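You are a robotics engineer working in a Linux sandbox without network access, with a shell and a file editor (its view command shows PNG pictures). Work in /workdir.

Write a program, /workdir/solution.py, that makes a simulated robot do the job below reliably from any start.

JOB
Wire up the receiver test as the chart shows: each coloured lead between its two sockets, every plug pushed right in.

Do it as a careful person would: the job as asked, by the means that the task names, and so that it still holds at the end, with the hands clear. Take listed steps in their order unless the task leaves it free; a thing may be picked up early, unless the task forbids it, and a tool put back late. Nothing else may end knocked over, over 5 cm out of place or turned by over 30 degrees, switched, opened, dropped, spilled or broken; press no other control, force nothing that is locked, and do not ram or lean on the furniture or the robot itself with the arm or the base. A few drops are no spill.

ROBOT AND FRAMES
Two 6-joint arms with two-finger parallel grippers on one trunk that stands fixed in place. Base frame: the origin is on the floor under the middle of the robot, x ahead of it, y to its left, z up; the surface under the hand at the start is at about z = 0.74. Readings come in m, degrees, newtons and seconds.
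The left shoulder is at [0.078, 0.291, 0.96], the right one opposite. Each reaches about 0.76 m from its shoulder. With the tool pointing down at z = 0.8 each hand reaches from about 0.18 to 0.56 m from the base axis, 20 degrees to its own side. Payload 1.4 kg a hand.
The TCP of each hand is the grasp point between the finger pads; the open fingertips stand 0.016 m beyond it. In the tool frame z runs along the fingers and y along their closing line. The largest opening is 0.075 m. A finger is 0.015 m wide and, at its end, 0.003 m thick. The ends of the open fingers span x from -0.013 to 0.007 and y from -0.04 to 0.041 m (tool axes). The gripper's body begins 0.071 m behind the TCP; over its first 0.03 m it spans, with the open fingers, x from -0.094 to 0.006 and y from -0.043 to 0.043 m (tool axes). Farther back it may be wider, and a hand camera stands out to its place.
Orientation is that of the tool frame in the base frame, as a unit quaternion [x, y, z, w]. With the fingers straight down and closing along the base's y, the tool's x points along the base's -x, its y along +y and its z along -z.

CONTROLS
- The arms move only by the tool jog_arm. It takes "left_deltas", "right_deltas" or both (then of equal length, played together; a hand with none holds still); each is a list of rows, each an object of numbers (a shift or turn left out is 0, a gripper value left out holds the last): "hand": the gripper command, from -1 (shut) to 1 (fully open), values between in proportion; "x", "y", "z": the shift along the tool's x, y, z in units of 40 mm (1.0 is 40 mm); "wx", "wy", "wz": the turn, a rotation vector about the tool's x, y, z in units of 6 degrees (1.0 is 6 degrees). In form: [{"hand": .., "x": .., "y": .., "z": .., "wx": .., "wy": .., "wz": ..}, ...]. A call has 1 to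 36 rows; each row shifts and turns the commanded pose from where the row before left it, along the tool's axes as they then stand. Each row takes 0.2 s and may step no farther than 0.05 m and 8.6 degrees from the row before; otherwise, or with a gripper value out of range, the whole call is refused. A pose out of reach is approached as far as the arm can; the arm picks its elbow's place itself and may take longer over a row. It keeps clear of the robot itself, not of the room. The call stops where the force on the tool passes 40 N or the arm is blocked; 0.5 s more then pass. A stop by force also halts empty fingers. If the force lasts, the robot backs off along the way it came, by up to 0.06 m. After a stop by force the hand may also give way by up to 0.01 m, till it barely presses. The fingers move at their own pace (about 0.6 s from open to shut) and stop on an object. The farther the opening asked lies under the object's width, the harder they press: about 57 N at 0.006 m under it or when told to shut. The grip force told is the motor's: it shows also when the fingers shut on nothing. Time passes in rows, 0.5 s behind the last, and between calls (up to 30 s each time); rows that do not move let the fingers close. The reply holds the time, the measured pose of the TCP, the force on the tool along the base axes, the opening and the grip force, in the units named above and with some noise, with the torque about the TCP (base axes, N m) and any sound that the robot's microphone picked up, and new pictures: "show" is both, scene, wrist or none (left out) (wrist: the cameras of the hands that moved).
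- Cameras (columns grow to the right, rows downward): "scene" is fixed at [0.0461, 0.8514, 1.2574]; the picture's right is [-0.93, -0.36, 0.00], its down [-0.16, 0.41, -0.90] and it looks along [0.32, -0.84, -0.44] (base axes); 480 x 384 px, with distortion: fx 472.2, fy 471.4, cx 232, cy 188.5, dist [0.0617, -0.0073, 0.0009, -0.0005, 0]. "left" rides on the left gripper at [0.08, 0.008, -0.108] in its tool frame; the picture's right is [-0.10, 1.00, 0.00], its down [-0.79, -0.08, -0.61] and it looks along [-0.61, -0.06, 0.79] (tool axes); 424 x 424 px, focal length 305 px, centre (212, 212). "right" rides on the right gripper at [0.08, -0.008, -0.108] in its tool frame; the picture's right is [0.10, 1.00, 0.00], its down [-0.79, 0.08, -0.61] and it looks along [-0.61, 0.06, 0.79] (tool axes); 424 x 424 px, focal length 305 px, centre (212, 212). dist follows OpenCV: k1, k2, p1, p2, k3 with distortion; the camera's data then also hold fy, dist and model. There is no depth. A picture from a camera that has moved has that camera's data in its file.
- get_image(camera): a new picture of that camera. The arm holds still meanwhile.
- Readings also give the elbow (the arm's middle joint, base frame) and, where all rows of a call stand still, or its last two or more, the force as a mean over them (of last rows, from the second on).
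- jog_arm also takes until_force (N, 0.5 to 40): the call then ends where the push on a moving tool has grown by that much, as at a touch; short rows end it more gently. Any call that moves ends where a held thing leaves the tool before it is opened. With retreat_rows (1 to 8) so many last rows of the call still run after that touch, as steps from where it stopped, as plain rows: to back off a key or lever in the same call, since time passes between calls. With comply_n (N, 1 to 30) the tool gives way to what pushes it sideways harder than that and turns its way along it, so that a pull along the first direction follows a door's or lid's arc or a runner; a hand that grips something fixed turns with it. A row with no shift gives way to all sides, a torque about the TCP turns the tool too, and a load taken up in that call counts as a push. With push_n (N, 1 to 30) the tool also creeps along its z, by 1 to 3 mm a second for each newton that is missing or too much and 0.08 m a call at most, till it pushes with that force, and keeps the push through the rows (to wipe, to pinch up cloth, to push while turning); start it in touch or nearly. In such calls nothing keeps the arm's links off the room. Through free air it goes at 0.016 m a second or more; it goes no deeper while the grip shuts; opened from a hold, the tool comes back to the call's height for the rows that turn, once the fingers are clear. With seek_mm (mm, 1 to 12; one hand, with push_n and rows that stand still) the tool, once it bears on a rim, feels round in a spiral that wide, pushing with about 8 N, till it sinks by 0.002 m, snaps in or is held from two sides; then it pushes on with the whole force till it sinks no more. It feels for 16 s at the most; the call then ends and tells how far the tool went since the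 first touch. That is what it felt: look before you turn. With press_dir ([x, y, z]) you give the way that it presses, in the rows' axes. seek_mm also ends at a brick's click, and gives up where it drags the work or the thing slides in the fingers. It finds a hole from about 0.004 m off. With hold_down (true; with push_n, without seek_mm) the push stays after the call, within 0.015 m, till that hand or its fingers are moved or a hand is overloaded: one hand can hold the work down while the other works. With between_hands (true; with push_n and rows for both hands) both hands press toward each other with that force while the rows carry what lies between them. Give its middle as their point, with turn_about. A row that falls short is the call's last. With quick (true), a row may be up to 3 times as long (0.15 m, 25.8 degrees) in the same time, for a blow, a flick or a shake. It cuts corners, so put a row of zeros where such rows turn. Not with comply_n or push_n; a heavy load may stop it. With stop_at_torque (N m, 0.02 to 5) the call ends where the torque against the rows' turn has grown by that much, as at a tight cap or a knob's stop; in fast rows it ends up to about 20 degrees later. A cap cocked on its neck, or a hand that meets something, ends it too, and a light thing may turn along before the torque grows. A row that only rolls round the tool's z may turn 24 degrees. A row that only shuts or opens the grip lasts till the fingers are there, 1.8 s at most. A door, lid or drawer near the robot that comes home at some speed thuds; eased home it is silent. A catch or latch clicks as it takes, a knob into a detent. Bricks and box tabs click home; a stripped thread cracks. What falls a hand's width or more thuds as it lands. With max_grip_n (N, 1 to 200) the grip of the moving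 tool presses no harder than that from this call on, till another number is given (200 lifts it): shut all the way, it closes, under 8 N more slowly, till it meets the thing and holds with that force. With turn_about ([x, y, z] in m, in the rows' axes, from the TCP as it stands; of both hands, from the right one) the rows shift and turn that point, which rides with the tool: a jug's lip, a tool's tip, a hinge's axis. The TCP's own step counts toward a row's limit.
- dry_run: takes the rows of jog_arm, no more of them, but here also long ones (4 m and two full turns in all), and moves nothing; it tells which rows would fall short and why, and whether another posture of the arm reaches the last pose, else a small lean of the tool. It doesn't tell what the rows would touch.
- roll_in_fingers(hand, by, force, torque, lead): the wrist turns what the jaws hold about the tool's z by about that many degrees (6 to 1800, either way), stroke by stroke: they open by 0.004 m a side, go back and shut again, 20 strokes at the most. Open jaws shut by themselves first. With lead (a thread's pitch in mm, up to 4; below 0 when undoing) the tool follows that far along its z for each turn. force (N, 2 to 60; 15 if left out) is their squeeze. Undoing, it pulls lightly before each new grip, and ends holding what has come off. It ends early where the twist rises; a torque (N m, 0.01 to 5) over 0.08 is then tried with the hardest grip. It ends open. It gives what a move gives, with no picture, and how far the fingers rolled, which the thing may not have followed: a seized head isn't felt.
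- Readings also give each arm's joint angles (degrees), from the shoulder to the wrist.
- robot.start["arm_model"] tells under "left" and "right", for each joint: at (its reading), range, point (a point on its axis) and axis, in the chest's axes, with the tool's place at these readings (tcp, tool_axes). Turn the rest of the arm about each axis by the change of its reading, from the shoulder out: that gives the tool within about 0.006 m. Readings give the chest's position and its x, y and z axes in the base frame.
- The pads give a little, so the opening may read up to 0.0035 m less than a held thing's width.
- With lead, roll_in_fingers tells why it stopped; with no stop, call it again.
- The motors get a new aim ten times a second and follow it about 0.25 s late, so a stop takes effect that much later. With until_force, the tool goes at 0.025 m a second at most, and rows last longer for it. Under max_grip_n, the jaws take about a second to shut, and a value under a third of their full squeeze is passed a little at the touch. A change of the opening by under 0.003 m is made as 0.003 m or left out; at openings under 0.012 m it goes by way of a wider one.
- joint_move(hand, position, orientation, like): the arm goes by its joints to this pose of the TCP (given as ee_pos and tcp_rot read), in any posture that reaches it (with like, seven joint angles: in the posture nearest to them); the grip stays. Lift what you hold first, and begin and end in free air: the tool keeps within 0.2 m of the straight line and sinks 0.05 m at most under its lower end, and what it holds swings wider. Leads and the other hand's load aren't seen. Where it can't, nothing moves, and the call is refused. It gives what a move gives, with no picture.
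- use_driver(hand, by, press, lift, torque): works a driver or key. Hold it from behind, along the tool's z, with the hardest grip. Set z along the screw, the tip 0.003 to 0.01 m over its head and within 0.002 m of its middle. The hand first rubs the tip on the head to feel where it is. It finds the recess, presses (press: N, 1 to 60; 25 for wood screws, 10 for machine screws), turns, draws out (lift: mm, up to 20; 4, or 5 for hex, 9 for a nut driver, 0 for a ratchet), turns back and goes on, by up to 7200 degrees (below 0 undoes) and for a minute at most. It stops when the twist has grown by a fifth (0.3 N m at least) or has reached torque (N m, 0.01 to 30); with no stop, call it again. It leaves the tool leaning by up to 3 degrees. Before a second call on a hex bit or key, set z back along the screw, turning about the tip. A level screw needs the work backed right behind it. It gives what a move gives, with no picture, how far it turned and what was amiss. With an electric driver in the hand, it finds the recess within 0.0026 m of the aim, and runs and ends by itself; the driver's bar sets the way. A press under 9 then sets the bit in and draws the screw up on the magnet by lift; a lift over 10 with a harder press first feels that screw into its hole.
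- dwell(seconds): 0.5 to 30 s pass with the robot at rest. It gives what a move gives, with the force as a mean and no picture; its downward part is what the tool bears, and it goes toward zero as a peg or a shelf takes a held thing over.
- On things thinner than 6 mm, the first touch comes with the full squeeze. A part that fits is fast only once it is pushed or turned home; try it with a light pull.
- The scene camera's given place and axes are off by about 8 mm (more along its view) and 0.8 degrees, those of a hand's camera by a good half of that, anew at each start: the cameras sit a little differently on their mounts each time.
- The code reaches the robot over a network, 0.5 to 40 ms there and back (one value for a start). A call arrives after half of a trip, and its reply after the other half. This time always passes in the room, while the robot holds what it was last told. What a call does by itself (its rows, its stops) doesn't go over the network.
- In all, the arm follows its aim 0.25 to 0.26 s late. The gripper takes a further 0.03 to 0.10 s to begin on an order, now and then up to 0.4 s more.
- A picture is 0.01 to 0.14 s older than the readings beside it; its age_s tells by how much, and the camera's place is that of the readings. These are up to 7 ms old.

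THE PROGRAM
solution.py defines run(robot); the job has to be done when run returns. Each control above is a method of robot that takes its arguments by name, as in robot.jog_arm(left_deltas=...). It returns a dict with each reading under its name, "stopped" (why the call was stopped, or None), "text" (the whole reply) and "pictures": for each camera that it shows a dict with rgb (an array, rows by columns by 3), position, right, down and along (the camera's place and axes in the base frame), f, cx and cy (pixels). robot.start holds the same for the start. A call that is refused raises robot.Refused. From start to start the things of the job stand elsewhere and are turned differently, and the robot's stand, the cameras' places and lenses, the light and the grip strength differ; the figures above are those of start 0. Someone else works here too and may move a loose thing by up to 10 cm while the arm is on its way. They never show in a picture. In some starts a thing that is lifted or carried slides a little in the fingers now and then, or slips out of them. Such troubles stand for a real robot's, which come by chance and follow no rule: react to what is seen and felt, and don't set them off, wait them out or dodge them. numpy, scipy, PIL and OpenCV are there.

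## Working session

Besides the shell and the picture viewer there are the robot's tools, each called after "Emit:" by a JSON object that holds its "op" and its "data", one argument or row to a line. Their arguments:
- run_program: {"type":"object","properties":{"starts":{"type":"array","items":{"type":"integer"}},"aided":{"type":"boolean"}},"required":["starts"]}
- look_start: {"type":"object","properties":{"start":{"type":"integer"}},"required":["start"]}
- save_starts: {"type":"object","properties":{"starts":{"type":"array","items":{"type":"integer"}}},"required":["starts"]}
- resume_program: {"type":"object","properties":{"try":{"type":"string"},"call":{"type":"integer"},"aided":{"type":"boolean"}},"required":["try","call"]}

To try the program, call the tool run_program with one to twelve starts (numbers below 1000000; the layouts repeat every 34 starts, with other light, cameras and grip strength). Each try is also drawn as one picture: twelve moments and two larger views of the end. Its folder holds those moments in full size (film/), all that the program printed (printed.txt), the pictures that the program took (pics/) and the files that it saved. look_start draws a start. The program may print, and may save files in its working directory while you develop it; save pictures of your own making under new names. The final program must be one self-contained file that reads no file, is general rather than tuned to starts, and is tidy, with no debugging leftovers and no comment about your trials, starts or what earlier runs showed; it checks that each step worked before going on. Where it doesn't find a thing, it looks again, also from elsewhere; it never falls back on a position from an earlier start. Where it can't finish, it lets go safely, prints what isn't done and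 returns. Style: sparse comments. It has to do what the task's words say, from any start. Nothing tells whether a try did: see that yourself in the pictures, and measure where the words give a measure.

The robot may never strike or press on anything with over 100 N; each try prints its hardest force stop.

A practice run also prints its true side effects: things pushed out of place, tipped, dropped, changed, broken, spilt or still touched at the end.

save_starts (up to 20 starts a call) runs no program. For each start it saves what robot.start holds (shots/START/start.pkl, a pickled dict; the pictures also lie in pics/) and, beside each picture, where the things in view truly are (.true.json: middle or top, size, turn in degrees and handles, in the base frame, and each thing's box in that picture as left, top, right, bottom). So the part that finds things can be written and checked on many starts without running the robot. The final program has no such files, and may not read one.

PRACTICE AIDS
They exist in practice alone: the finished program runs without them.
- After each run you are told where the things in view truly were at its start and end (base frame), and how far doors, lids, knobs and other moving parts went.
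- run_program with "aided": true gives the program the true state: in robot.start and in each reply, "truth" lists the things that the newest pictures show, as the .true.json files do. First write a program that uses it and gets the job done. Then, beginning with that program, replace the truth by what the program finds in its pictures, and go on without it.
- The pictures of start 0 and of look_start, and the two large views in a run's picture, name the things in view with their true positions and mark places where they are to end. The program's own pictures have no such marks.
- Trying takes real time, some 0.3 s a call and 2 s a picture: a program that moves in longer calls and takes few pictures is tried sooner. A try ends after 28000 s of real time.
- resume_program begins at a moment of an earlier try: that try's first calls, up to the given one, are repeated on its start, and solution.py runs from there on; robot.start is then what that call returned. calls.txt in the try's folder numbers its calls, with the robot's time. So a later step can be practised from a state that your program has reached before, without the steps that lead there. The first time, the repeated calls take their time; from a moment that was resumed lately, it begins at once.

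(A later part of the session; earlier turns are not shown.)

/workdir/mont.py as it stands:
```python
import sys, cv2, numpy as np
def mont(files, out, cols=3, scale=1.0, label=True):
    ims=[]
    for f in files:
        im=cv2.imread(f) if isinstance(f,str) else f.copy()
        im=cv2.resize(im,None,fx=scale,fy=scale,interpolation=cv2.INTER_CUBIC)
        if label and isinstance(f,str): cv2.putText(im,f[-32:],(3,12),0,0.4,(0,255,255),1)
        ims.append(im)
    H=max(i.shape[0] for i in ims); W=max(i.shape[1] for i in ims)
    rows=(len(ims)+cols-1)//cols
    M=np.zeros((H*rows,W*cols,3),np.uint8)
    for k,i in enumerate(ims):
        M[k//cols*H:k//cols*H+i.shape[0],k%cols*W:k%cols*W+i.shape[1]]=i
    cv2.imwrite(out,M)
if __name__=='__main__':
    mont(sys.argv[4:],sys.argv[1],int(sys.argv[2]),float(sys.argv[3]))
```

View /workdir/v/a.png

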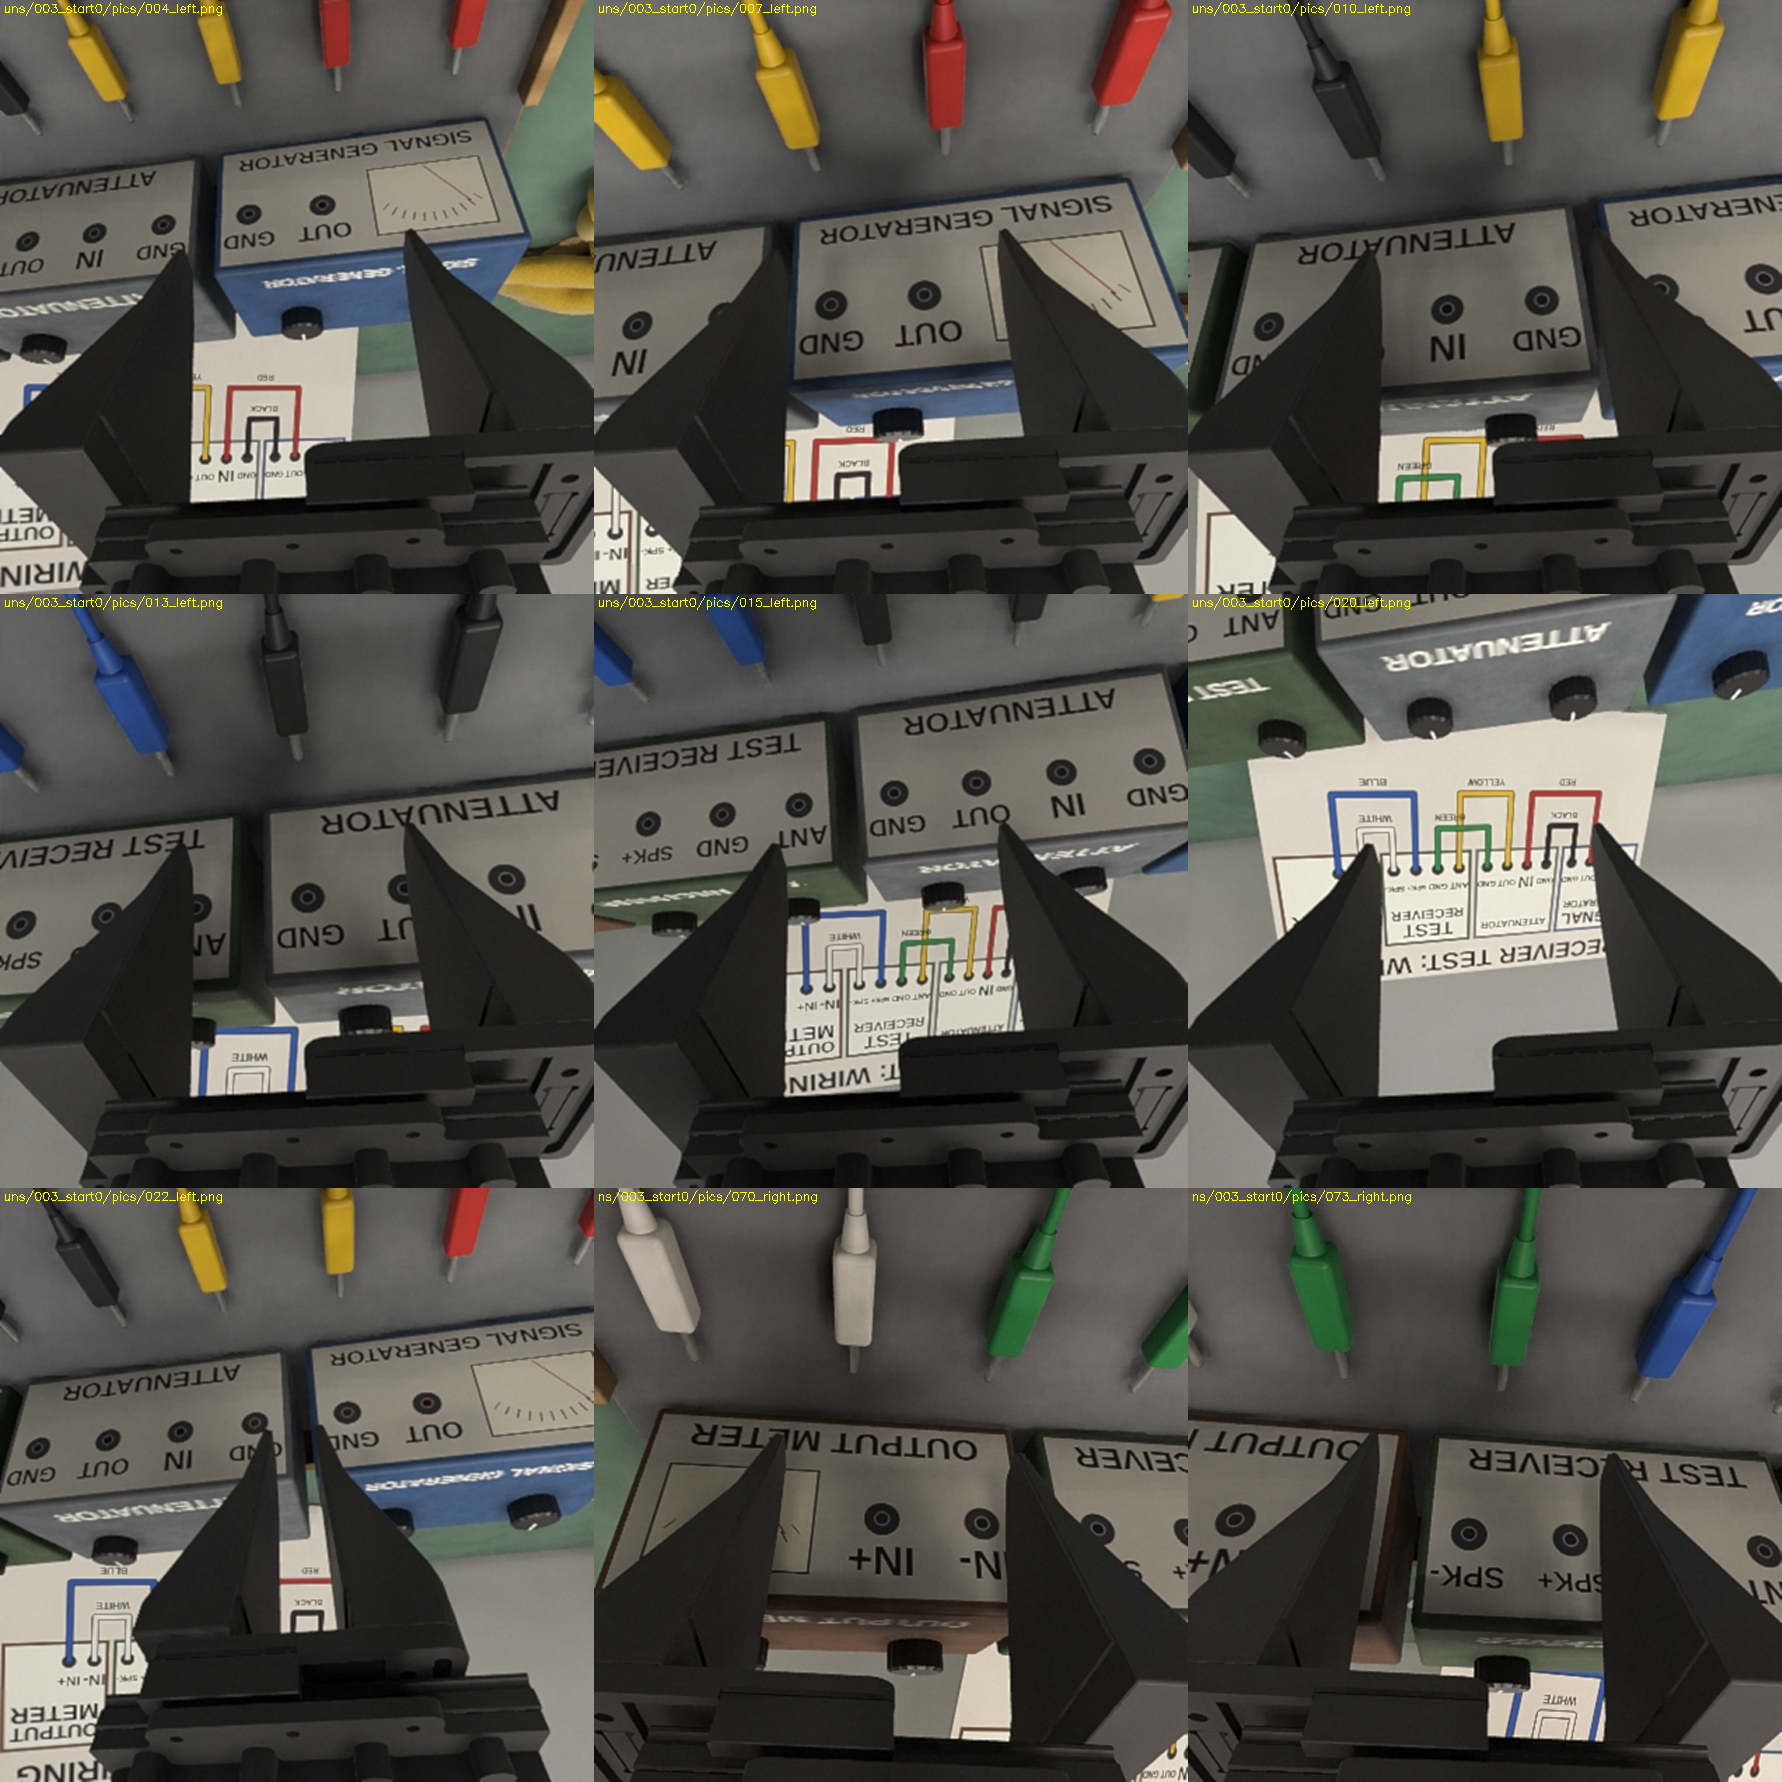

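View /workdir/v/b.png

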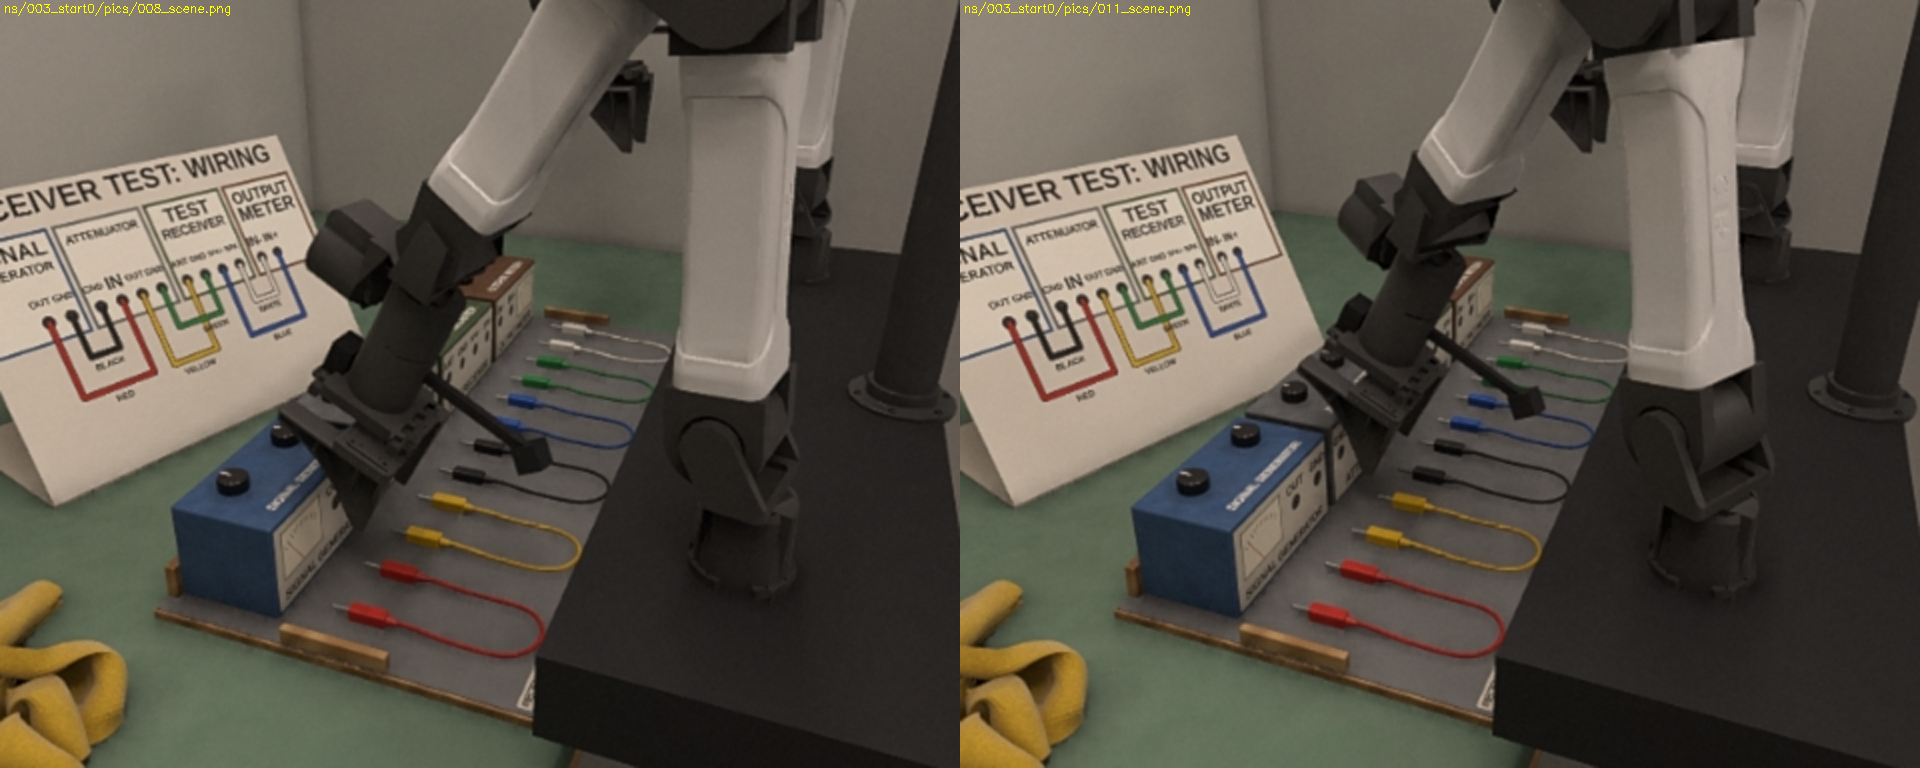

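```bash
cd /workdir; P=runs/003_start0/pics; python3 - <<'E'
import cv2
from mont import mont
P='runs/003_start0/pics/'
a=cv2.imread(P+'007_left.png'); b=cv2.imread(P+'070_right.png')
mont([a[0:130,200:330],a[150:280,130:260],b[0:130,130:260],b[180:310,170:300]],'v/a.png',2,5)
E
```

```text
(no output)
```

View /workdir/v/a.png

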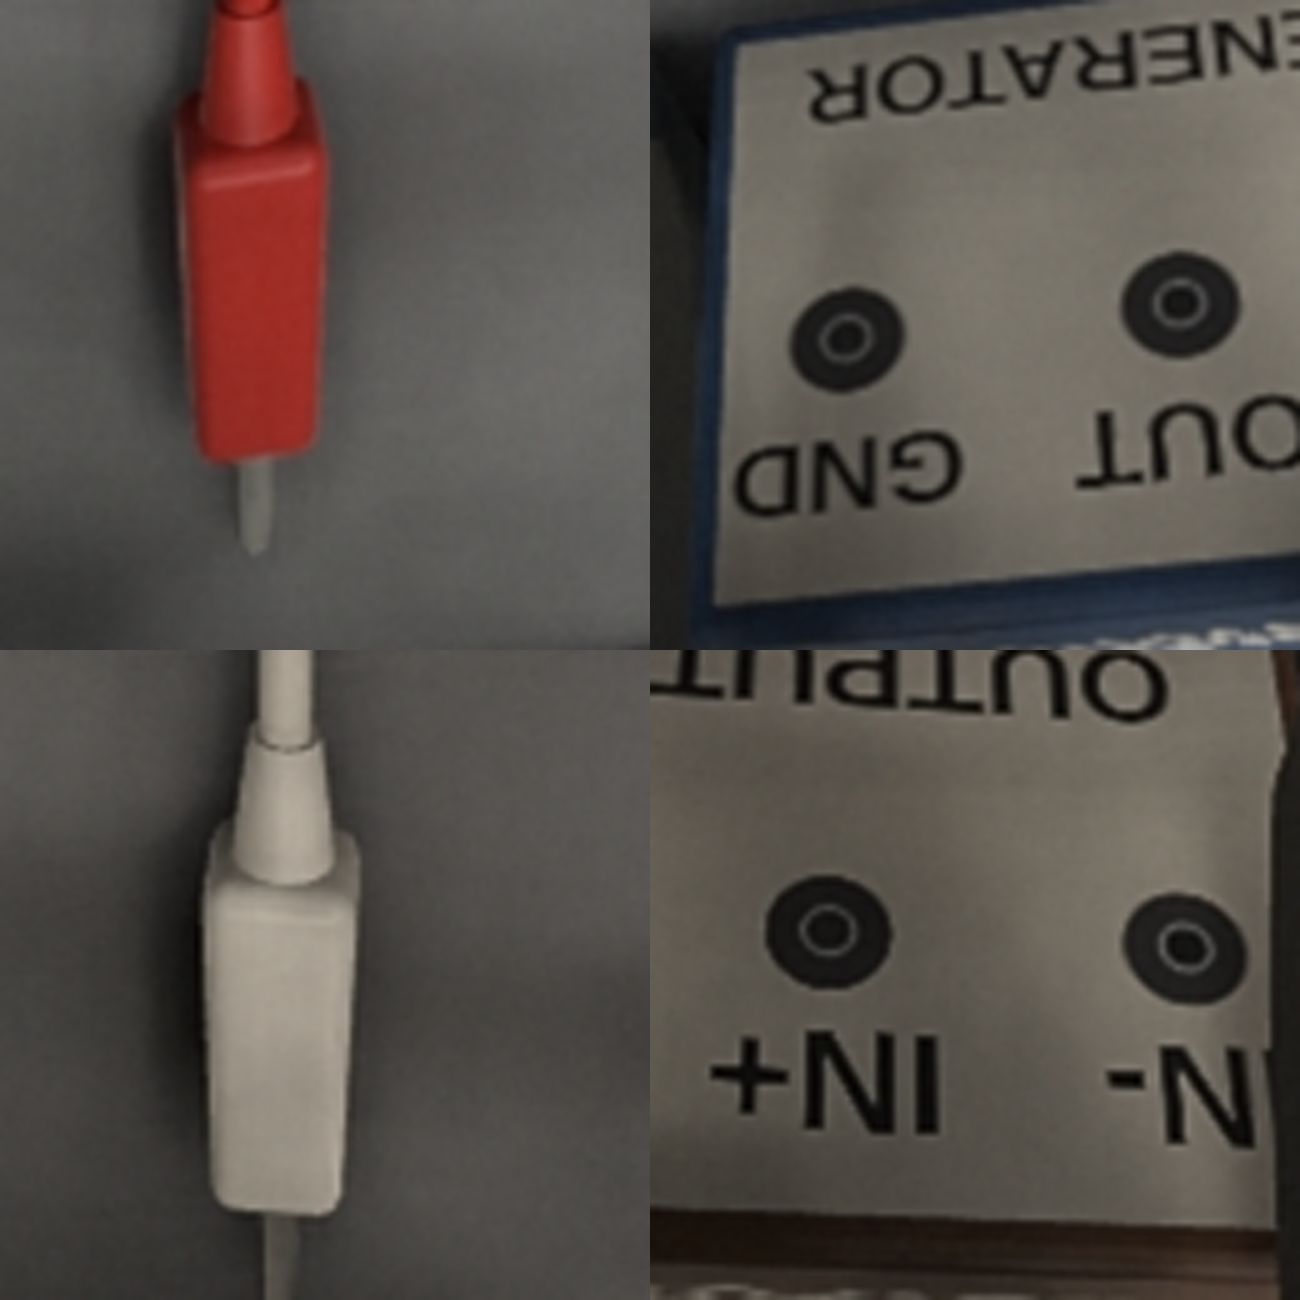

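```bash
cd /workdir; cat > dev/util.py <<'E'
import json, glob, cv2, numpy as np, sys
sys.path.insert(0,'/workdir')
from mont import mont
from scipy.spatial.transform import Rotation as Rot
from scipy.optimize import least_squares
np.set_printoptions(precision=4, suppress=True, linewidth=160)
def load(f):
    f=f.replace('.png','')
    d=json.load(open(f+'.json')); d={k:(np.array(v) if isinstance(v,list) else v) for k,v in d.items()}
    d['rgb']=cv2.imread(f+'.png')[:,:,::-1].copy(); return d
def cam(d):
    R=np.array([d['right'],d['down'],d['along']]).T
    u,_,vt=np.linalg.svd(R); return d['position'].copy(),u@vt
def proj(d,p,R,X):
    c=(np.asarray(X)-p)@R
    return c[...,:2]/c[...,2:]*d['f']+[d['cx'],d['cy']]
def discs(rgb):
    g=cv2.GaussianBlur(cv2.cvtColor(rgb,cv2.COLOR_RGB2GRAY).astype(np.float32),(0,0),0.7)
    bg=cv2.morphologyEx(g,cv2.MORPH_CLOSE,cv2.getStructuringElement(cv2.MORPH_ELLIPSE,(41,41)))
    m=(g<0.65*bg).astype(np.uint8)
    out=[]
    for c in cv2.findContours(m,cv2.RETR_LIST,cv2.CHAIN_APPROX_NONE)[0]:
        if len(c)<14 or cv2.contourArea(c,True)>0: continue
        (x,y),(a,b),t=cv2.fitEllipse(c)
        A=cv2.contourArea(c)
        if max(a,b)>45 or min(a,b)<5 or min(a,b)/max(a,b)<0.45 or abs(A/(np.pi*a*b/4)-1)>0.06: continue
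        k=np.zeros_like(m); cv2.drawContours(k,[c],-1,1,-1)
        if m[k>0].mean()<0.8: continue
        out.append((x,y,a,b))
    return np.array(out).reshape(-1,4)
E
cat > dev/t1.py <<'E'
from util import *
fs=sorted(glob.glob('/workdir/runs/003_start0/pics/*left.png')+glob.glob('/workdir/runs/003_start0/pics/*right.png'))
for f in fs:
    d=load(f); p,R=cam(d)
    D=discs(d['rgb'])
    out=[]
    for x,y,a,b in D:
        r=R@[(x-212)/305,(y-212)/305,1]
        X=p+r*(0.41-p[0])/r[0]
        out.append((round(X[1],3),round(X[2],3),round(max(a,b)*((X-p)@R[:,2])/305*1000,1)))
    print(f[-13:],[tuple(map(float,o)) for o in sorted(out) if 0.76<o[1]<0.83])
E
cd dev; python3 t1.py
```

```text
/000_left.png []
000_right.png [(-0.064, 0.807, 12.7), (-0.022, 0.806, 13.1)]
/002_left.png []
/004_left.png [(0.084, 0.789, 14.7), (0.125, 0.787, 14.7), (0.167, 0.785, 14.4), (0.218, 0.783, 14.3), (0.261, 0.781, 14.6)]
/007_left.png [(0.124, 0.791, 15.7), (0.217, 0.788, 15.0), (0.261, 0.787, 14.8)]
/010_left.png [(0.043, 0.791, 15.6), (0.129, 0.788, 14.9), (0.172, 0.787, 15.0), (0.272, 0.784, 16.8)]
/013_left.png [(-0.088, 0.792, 16.0), (0.05, 0.788, 15.0), (0.14, 0.786, 16.4)]
/015_left.png [(-0.086, 0.794, 14.3), (-0.044, 0.792, 14.3), (-0.002, 0.791, 14.2), (0.05, 0.789, 14.5), (0.093, 0.787, 14.8), (0.137, 0.786, 15.2), (0.182, 0.784, 15.9)]
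/018_left.png [(-0.003, 0.794, 14.2), (0.046, 0.793, 14.2), (0.088, 0.791, 14.1), (0.131, 0.789, 14.0), (0.174, 0.788, 14.5), (0.226, 0.786, 15.1), (0.27, 0.784, 15.5)]
/020_left.png []
/022_left.png [(0.045, 0.79, 15.1), (0.086, 0.788, 14.6), (0.128, 0.787, 14.4), (0.222, 0.783, 14.7), (0.267, 0.781, 15.1)]
068_right.png [(-0.199, 0.802, 14.6), (-0.155, 0.801, 14.7), (-0.103, 0.8, 15.0), (-0.059, 0.799, 15.9)]
070_right.png [(-0.199, 0.805, 15.5), (-0.153, 0.804, 15.6)]
073_right.png [(-0.205, 0.807, 17.6), (-0.105, 0.807, 15.5), (-0.059, 0.806, 15.8), (0.033, 0.805, 17.9)]
075_right.png [(-0.115, 0.807, 17.9), (-0.024, 0.808, 15.9), (0.022, 0.808, 15.9), (0.124, 0.809, 17.7)]
077_right.png [(-0.113, 0.81, 16.1), (-0.068, 0.811, 15.6), (-0.023, 0.811, 15.2), (0.022, 0.812, 15.0), (0.121, 0.814, 15.7)]
080_right.png [(-0.201, 0.81, 15.4), (-0.157, 0.81, 15.0), (-0.104, 0.81, 15.0), (-0.059, 0.81, 15.1), (-0.015, 0.809, 15.2)]
```

```bash
cd /workdir/dev; cat > t2.py <<'E'
from util import *
from scipy.ndimage import map_coordinates
import pickle
P='/workdir/runs/003_start0/pics/'
fs=[P+n for n in '004_left 007_left 010_left 013_left 015_left 018_left 022_left 068_right 070_right 073_right 075_right 077_right 080_right'.split()]
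yaw=np.arctan2(0.332-0.329,0.498)
# board frame in start 0: origin at plug-centre line middle
B=Rot.from_euler('z',-yaw).as_matrix(); O=np.array([0.3298,0.027,0.75])
PV=np.array([0.304,0.246,0.194,0.136,0.084,0.026]); PV=np.r_[PV,-PV[::-1]]
SV=np.array([.232,.192,.144,.104,.064,.024]); SV=np.r_[SV,-SV[::-1]]
names=['uf','h','rad','b0','b1','hw']+['s%d'%i for i in range(12)]
sh=np.r_[0.07,0.045,0.007,-0.017,0.013,0.006,SV]
ims=[load(f) for f in fs]; poses=[]; socks=[]
def pose(d,x):
    p,R=cam(d); p=(p-O)@B; R=B.T@R
    return p+x[:3], Rot.from_rotvec(x[3:]).as_matrix()@R
for f,d in zip(fs,ims):
    D=discs(d['rgb']); p,R=pose(d,np.zeros(6))
    S=np.c_[np.full(12,sh[0]),SV,np.full(12,sh[1])]
    uv=proj(d,p,R,S)
    M=[]
    for x,y,a,b in D:
        k=np.argmin(np.hypot(*(uv-[x,y]).T))
        if np.hypot(*(uv[k]-[x,y]))<45 and max(a,b)>13: M.append((k,x,y))
    M=np.array(M); socks.append(M); k=M[:,0].astype(int)
    r=least_squares(lambda x:np.r_[(proj(d,*pose(d,x),S[k])-M[:,1:]).ravel(),x[:3]/0.005,x[3:]/0.04],np.zeros(6))
    poses.append(r.x); print(f[-10:],k,r.x[:3]*1000,np.degrees(r.x[3:]),np.abs(r.fun[:-6]).max())
def plugpts(sh,k,p):
    b0,b1,hw=sh[3:6]; v=PV[k]; X=[];T=[];N=[]
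    for sg in (-1,1):
        z=0.006+hw if sg*(p[1]-v)<hw else 0.006-hw
        if z<0.006: continue
        for t in np.linspace(.15,.85,6): X.append([b0+(b1-b0)*t,v+sg*hw,z]);T.append([1,0,0]);N.append([0,sg,0])
    for t in (-.6,-.45,.45,.6): X.append([b1,v+t*hw,0.006+hw]);T.append([0,1,0]);N.append([1,0,0])
    return np.array(X),np.array(T,float),np.array(N,float)
def circ(sh,k):
    a=np.arange(16)*np.pi/8; N=np.c_[0*a,np.cos(a),np.sin(a)]
    return np.array([sh[0],sh[6+k],sh[1]])+sh[2]*N,np.c_[0*a,-np.sin(a),np.cos(a)],N
def search(d,g,p,R,X,T,N,r):
    uv=proj(d,p,R,X); t=proj(d,p,R,X+T*1e-4)-uv; n=np.c_[t[:,1],-t[:,0]]; n/=np.linalg.norm(n,axis=1)[:,None]
    n*=np.sign(((proj(d,p,R,X+N*1e-4)-uv)*n).sum(1))[:,None]
    s=np.arange(-r,r+.01,.25); q=uv[:,None]+n[:,None]*s[:,None]
    pr=map_coordinates(g,[q[...,1],q[...,0]],order=3,mode='nearest'); gr=-np.gradient(pr,axis=1)
    j=gr.argmax(1); ok=(j>0)&(j<len(s)-1)&(uv>3).all(1)&(uv<420).all(1)&(gr.max(1)>1.0)
    return uv+n*s[j][:,None],n,ok
for it,r in enumerate((10,6,4,2,2)):
    C=[]
    for i,d in enumerate(ims):
        p,R=pose(d,poses[i]); rgb=cv2.GaussianBlur(d['rgb'].astype(np.float32),(0,0),0.8)
        ch={0:rgb[...,0]-rgb[...,1],1:rgb[...,1]-rgb[...,2],3:rgb[...,2]-rgb[...,0],4:rgb[...,1]-rgb[...,0],5:rgb.mean(2)}
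        for k in range(12):
            if k//2 in ch and abs(PV[k]-p[1])<0.11:
                q,n,ok=search(d,ch[k//2],p,R,*plugpts(sh,k,p),r)
                if ok.sum()>5: C.append((i,'p',k,q,n,ok,p))
        for k in socks[i][:,0].astype(int):
            q,n,ok=search(d,-rgb.mean(2),p,R,*circ(sh,k),3); C.append((i,'s',k,q,n,ok,p))
    def res(x):
        s=x[:18]; ps=[pose(d,x[18+6*i:24+6*i]) for i,d in enumerate(ims)]; out=[]
        for i,t,k,q,n,ok,p in C:
            X=(plugpts(s,k,p) if t=='p' else circ(s,k))[0]
            out.append((((proj(ims[i],*ps[i],X)-q)*n).sum(1))[ok])
        xs=x[18:].reshape(-1,6)
        return np.concatenate(out+[xs[:,:3].ravel()/0.02,xs[:,3:].ravel()/0.1,[(s[3]+0.017)*1e3,(s[4]-0.013)*1e4]])
    rr=least_squares(res,np.r_[sh,np.ravel(poses)],loss='soft_l1',f_scale=0.5,x_scale=0.001,max_nfev=15)
    sh=rr.x[:18]; poses=rr.x[18:].reshape(-1,6)
    print(np.median(np.abs(rr.fun)),dict(zip(names,(sh*1000).round(2).tolist())))
for f,x in zip(fs,poses): print(f[-10:],x[:3]*1000,np.degrees(x[3:]))
pickle.dump((fs,[pose(d,x) for d,x in zip(ims,poses)],sh),open('ba.pkl','wb'))
E
python3 t2.py
```

```text
s/004_left [4 3 2 1 0] [ 2.9016 -0.2927 -0.9766] [ 1.4011 -0.9104 -1.6174] 0.3891271089271413
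s/007_left [3 1 0] [ 2.8377 -0.2897 -0.3051] [ 1.4026 -0.6565 -1.1156] 0.4771612646343897
s/010_left [5 3 2 0] [ 6.2367  3.5656 -2.0171] [ 0.7733 -0.5663 -1.9221] 0.3051169097318507
s/013_left [8 5 3] [ 6.0751  3.1683 -2.3515] [ 0.8135 -0.351  -1.7506] 0.6170977625282603
s/015_left [8 7 6 5 4 3 2] [ 5.4685  3.4913 -2.3002] [ 1.3069 -0.2512 -1.711 ] 0.2864970520682846
s/018_left [6 5 4 3 2 1 0] [ 4.4983  2.8016 -1.6971] [ 1.3059 -0.3441 -1.9918] 0.27544827672042516
s/022_left [5 4 3 1 0] [ 4.0985  0.9016 -1.7293] [ 1.0877 -0.762  -1.8744] 0.38871382856785885
/068_right [ 8  9 10 11] [ 5.8538  1.6741 -8.2269] [-0.1664  2.3816 -2.3663] 0.8875281680161606
/070_right [10 11] [ 7.0192 -0.5729 -8.0917] [ 0.0358  2.8182 -2.207 ] 0.994775358580057
/073_right [ 5  8  9 11] [  9.7383 -57.5915  -9.623 ] [ 5.8617  3.1025 12.8789] 8.524952787218979
/075_right [3 6 7 9] [  4.6306 -50.2355  -7.5123] [ 4.0782  3.2673 10.314 ] 6.988604462280307
/077_right [3 6 7 8 9] [  2.0043 -55.5817  -6.0017] [ 3.4512  3.6954 10.4404] 8.465113050585302
/080_right [ 7  8  9 10 11] [ 11.6471  -3.2611 -10.3162] [-0.3107  3.4424 -1.4023] 1.0253255595475537Traceback (most recent call last):
  File "/workdir/dev/t2.py", line 64, in <module>
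    rr=least_squares(res,np.r_[sh,np.ravel(poses)],loss='soft_l1',f_scale=0.5,x_scale=0.001,max_nfev=15)
    return func(*args, **kwargs)
    result = trf(vector_fun.fun, vector_fun.jac, x0, f0, J0, lb, ub, ftol, xtol,
                 gtol, max_nfev, x_scale, loss_function, tr_solver,
                 tr_options.copy(), verbose, callback=callback_wrapped)
    return trf_no_bounds(
        fun, jac, x0, f0, J0, ftol, xtol, gtol, max_nfev, x_scale,
        loss_function, tr_solver, tr_options, verbose, callback=callback)
    f_new = fun(x_new)
    self._update_fun()
    ~~~~~~~~~~~~~~~~^^
    self.f = self.fun_wrapped(xp_copy(self.x))
             ~~~~~~~~~~~~~~~~^^^^^^^^^^^^^^^^^
    return np.atleast_1d(self.fun(x))
                         ~~~~~~~~^^^
    return self.f(x, *self.args, **self.kwargs)
           ~~~~~~^^^^^^^^^^^^^^^^^^^^^^^^^^^^^^
  File "/workdir/dev/t2.py", line 61, in res
    out.append((((proj(ims[i],*ps[i],X)-q)*n).sum(1))[ok])
                  ~~~~~~~~~~~~~~~~~~~~~^~
ValueError: operands could not be broadcast together with shapes (16,2) (10,2) 
```

```bash
cd /workdir/dev; sed -i 's/z=0.006+hw if sg\*(p\[1\]-v)<hw else/z=0.006+hw if sg*(p[1]-v)<0.006 else/; s/D=discs(d\[.rgb.\]); p,R=pose(d,np.zeros(6))/D=discs(d["rgb"]); p,R=pose(d,poses[-1] if poses and "068" not in f else np.zeros(6))/' t2.py; time python3 t2.py | tail -18
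```

```text
s/004_left [4 3 2 1 0] [ 2.9016 -0.2927 -0.9766] [ 1.4011 -0.9104 -1.6174] 0.3891271089271413
s/007_left [3 1 0] [ 2.8377 -0.2897 -0.3051] [ 1.4026 -0.6565 -1.1156] 0.4771612646343897
s/010_left [5 3 2 0] [ 6.2367  3.5656 -2.0171] [ 0.7733 -0.5663 -1.9221] 0.3051169097318507
s/013_left [8 5 3] [ 6.0751  3.1683 -2.3515] [ 0.8135 -0.351  -1.7506] 0.6170977625282603
s/015_left [8 7 6 5 4 3 2] [ 5.4685  3.4913 -2.3002] [ 1.3069 -0.2512 -1.711 ] 0.2864970520682846
s/018_left [6 5 4 3 2 1 0] [ 4.4983  2.8016 -1.6971] [ 1.3059 -0.3441 -1.9918] 0.27544827672042516
s/022_left [5 4 3 1 0] [ 4.0985  0.9016 -1.7293] [ 1.0877 -0.762  -1.8744] 0.38871382856785885
/068_right [ 8  9 10 11] [ 5.8538  1.6741 -8.2269] [-0.1664  2.3816 -2.3663] 0.8875281680161606
/070_right [10 11] [ 7.0192 -0.5729 -8.0917] [ 0.0358  2.8182 -2.207 ] 0.994775358580057
/073_right [ 6  8  9 11] [ 14.0193  -8.8323 -11.5202] [ 0.1674  3.0337 -1.0628] 0.5660417744246615
/075_right [4 6 7 9] [ 15.8165 -10.5957 -12.771 ] [-0.7075  3.2123 -1.2327] 0.6092716016293025
/077_right [4 6 7 8 9] [ 16.5373  -9.4837 -12.9171] [-1.2745  3.6907 -1.2067] 0.9317246082210886
/080_right [ 7  8  9 10 11] [ 11.6471  -3.2611 -10.3162] [-0.3107  3.4424 -1.4023] 1.0253255595475537Traceback (most recent call last):
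  File "/workdir/dev/t2.py", line 64, in <module>
    rr=least_squares(res,np.r_[sh,np.ravel(poses)],loss='soft_l1',f_scale=0.5,x_scale=0.001,max_nfev=15)
    return func(*args, **kwargs)
    result = trf(vector_fun.fun, vector_fun.jac, x0, f0, J0, lb, ub, ftol, xtol,
                 gtol, max_nfev, x_scale, loss_function, tr_solver,
                 tr_options.copy(), verbose, callback=callback_wrapped)
    return trf_no_bounds(
        fun, jac, x0, f0, J0, ftol, xtol, gtol, max_nfev, x_scale,
        loss_function, tr_solver, tr_options, verbose, callback=callback)
    f_new = fun(x_new)
    self._update_fun()
    ~~~~~~~~~~~~~~~~^^
    self.f = self.fun_wrapped(xp_copy(self.x))
             ~~~~~~~~~~~~~~~~^^^^^^^^^^^^^^^^^
    return np.atleast_1d(self.fun(x))
                         ~~~~~~~~^^^
    return self.f(x, *self.args, **self.kwargs)
           ~~~~~~^^^^^^^^^^^^^^^^^^^^^^^^^^^^^^
  File "/workdir/dev/t2.py", line 61, in res
    out.append((((proj(ims[i],*ps[i],X)-q)*n).sum(1))[ok])
                  ~~~~~~~~~~~~~~~~~~~~~^~
ValueError: operands could not be broadcast together with shapes (4,2) (16,2) 

real	0m1.767s
user	0m1.980s
sys	0m0.072s
```

```bash
cd /workdir/dev; cat >> util.py <<'E'
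def gauss_newton(f,x,its=3,c=0.7,eps=1e-6,nprior=0):
    x=np.array(x,float)
    for _ in range(its):
        r=f(x); J=np.array([(f(x+eps*e)-r)/eps for e in np.eye(len(x))]).T
        w=1/(1+(r/c)**2)
        if nprior: w[-nprior:]=1
        x=x-np.linalg.solve(J.T@(J*w[:,None])+1e-3*np.eye(len(x)),J.T@(w*r))
    return x,f(x)
E
python3 - <<'E'
s=open('t2.py').read()
s=s.replace("""rr=least_squares(res,np.r_[sh,np.ravel(poses)],loss='soft_l1',f_scale=0.5,x_scale=0.001,max_nfev=15)
    sh=rr.x[:18]; poses=rr.x[18:].reshape(-1,6)
    print(np.median(np.abs(rr.fun))""","""xx,fun=gauss_newton(res,np.r_[sh,np.ravel(poses)],4,r/3,nprior=6*len(ims)+2)
    sh=xx[:18]; poses=xx[18:].reshape(-1,6)
    print(np.median(np.abs(fun))""").replace("if z<0.006: continue","if sg*(p[1]-v)>=0.006: continue").replace("(s[3]+0.017)*1e3","(s[3]+0.017)*1e3,(s[5]-0.006)*1e4").replace("len(ims)+2","len(ims)+3")
open('t2.py','w').write(s)
E
time python3 t2.py | tail -18
```

```text
0.09619845503312888 {'uf': 62.91, 'h': 52.48, 'rad': 6.91, 'b0': -17.02, 'b1': 13.0, 'hw': 5.87, 's0': 231.97, 's1': 191.94, 's2': 143.92, 's3': 103.9, 's4': 63.95, 's5': 23.92, 's6': -24.01, 's7': -63.98, 's8': -103.96, 's9': -143.97, 's10': -192.03, 's11': -232.03}
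0.06318472925048377 {'uf': 62.19, 'h': 52.97, 'rad': 6.91, 'b0': -17.0, 'b1': 13.0, 'hw': 5.88, 's0': 231.95, 's1': 191.93, 's2': 143.93, 's3': 103.94, 's4': 63.95, 's5': 23.95, 's6': -24.1, 's7': -64.12, 's8': -104.12, 's9': -144.1, 's10': -192.09, 's11': -232.08}
0.020870041142123916 {'uf': 62.17, 'h': 52.99, 'rad': 6.9, 'b0': -17.0, 'b1': 13.0, 'hw': 5.87, 's0': 231.93, 's1': 191.93, 's2': 143.93, 's3': 103.94, 's4': 63.94, 's5': 23.92, 's6': -24.11, 's7': -64.12, 's8': -104.11, 's9': -144.1, 's10': -192.08, 's11': -232.07}
0.01578088131679598 {'uf': 62.15, 'h': 53.01, 'rad': 6.9, 'b0': -17.0, 'b1': 13.0, 'hw': 5.87, 's0': 231.93, 's1': 191.92, 's2': 143.93, 's3': 103.94, 's4': 63.95, 's5': 23.91, 's6': -24.12, 's7': -64.11, 's8': -104.11, 's9': -144.09, 's10': -192.1, 's11': -232.07}
0.017360069494343818 {'uf': 62.11, 'h': 53.06, 'rad': 6.9, 'b0': -17.0, 'b1': 13.0, 'hw': 5.87, 's0': 231.93, 's1': 191.92, 's2': 143.92, 's3': 103.93, 's4': 63.94, 's5': 23.93, 's6': -24.1, 's7': -64.12, 's8': -104.12, 's9': -144.11, 's10': -192.1, 's11': -232.08}
s/004_left [-1.3309  3.7973  6.2691] [ 0.7372 -0.5629 -2.497 ]
s/007_left [-1.99    3.7838  6.1869] [ 0.8453 -0.7542 -2.3894]
s/010_left [-1.1979  4.6891  6.5362] [ 0.6344 -0.3916 -2.2098]
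s/013_left [-0.9136  5.0306  5.9544] [ 0.6029 -0.195  -2.2215]
s/015_left [-1.8838  4.7948  6.5358] [ 1.1673 -0.0192 -1.9952]
s/018_left [-2.3883  3.7728  7.9445] [ 1.1741  0.1334 -2.2021]
s/022_left [-1.4914  3.7295  7.1102] [ 0.703  -0.2911 -2.4748]
/068_right [ 7.2494 -6.1724  0.2944] [ 1.2085  3.9803 -0.6709]
/070_right [ 6.0428 -5.8347 -0.2229] [ 1.174   3.7837 -0.5659]
/073_right [  8.0838 -10.199    0.078 ] [ 0.2774  4.3631 -0.7218]
/075_right [  9.8182 -11.8742  -1.1753] [-0.6166  4.5442 -0.923 ]
/077_right [ 10.2333 -12.8207  -3.0137] [-0.9878  4.3499 -0.4496]
/080_right [ 7.4099 -9.343  -1.3685] [0.3617 4.105  0.076 ]
real	0m9.377s
user	0m11.475s
sys	0m0.087s
```

```bash
cd /workdir/dev; cat > t3.py <<'E'
from util import *
import pickle
fs,ps,sh=pickle.load(open('ba.pkl','rb'))
rows=[]
def rect(i,fn,a,b,k):
    d=load(fs[i]); A,Bm=np.meshgrid(a,b); uv=proj(d,*ps[i],fn(A,Bm)).astype(np.float32)
    return cv2.remap(d['rgb'][:,:,::-1],uv[...,0],uv[...,1],cv2.INTER_CUBIC)
k=5000
for i,v0 in ((0,0.35),(4,0.18),(7,-0.05)):
    a=v0-np.arange(1500)/k; b=0.095-np.arange(500)/k
    im=rect(i,lambda A,B:np.stack([0*A+sh[0],A,B],-1),a,b,k)
    im=np.clip(im*1.5,0,255).astype(np.uint8)
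    for j in range(0,1500,50): cv2.line(im,(j,0),(j,12),(0,255,255)); cv2.putText(im,'%d'%round(a[j]*1000),(j-10,24),0,0.35,(0,255,255))
    for j in range(25,500,50): cv2.line(im,(0,j),(12,j),(0,255,255)); cv2.putText(im,'%d'%round(b[j]*1000),(14,j+4),0,0.35,(0,255,255))
    rows.append(im)
cv2.imwrite('../v/a.png',np.vstack(rows))
# measure panel edges
from scipy.ndimage import map_coordinates
def edge(i,v,z,dv,dz):
    d=load(fs[i]); s=np.arange(-3,3,.05)/1000; out=[]
    X=np.c_[0*s+sh[0],v+dv*s,z+dz*s]; uv=proj(d,*ps[i],X)
    if uv.min()<2 or uv.max()>421: return None
    g=map_coordinates(cv2.GaussianBlur(d['rgb'][...,0].astype(np.float32),(0,0),.7),[uv[:,1],uv[:,0]],order=3); gr=-np.gradient(g); j=gr.argmax()
    return round(float(v+dv*s[j] if dv else z+dz*s[j])*1000,1)
for nm,a in dict(bot=(0.25,0.003,0,-1),top=(0.21,0.079,0,1),bot2=(0.08,0.003,0,-1),bot3=(-0.06,0.003,0,-1),bot4=(-0.23,0.003,0,-1),top4=(-0.22,0.079,0,1),l1=(0.174,0.03,-1,0),l2=(0.162,0.03,1,0),l3=(0.006,0.03,-1,0),l4=(-0.006,0.03,1,0),l0=(0.33,0.03,1,0),l9=(-0.33,0.03,-1,0)).items():
    print(nm,[edge(i,*a) for i in range(len(fs))])
E
python3 t3.py
```

```text
bot [6.0, 6.0, 4.2, None, None, 6.0, 6.0, None, None, None, None, None, None]
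top [79.6, 77.8, 76.0, None, None, 81.7, 78.0, None, None, None, None, None, None]
bot2 [6.0, 6.0, 6.0, 5.7, 4.8, 6.0, 6.0, None, None, None, 6.0, 5.8, None]
bot3 [None, None, None, 6.0, 6.0, None, None, 6.0, None, 6.0, 6.0, 6.0, 6.0]
bot4 [None, None, None, None, None, None, None, 6.0, 6.0, 6.0, None, None, 4.4]
top4 [None, None, None, None, None, None, None, 77.9, 80.3, 79.6, None, None, 77.5]
l1 [176.6, 176.6, 177.0, None, None, 176.8, 176.8, None, None, None, None, None, None]
l2 [159.0, 159.0, 159.0, None, None, 159.2, 159.0, None, None, None, None, None, None]
l3 [None, None, 8.6, 8.8, 8.8, 8.5, 8.4, None, None, None, 6.6, 8.8, None]
l4 [None, None, -9.0, -8.8, -9.0, -9.0, None, None, None, None, -8.9, -9.0, None]
l0 [327.0, 327.3, None, None, None, None, None, None, None, None, None, None, None]
l9 [None, None, None, None, None, None, None, -327.3, -327.5, None, None, None, None]
```

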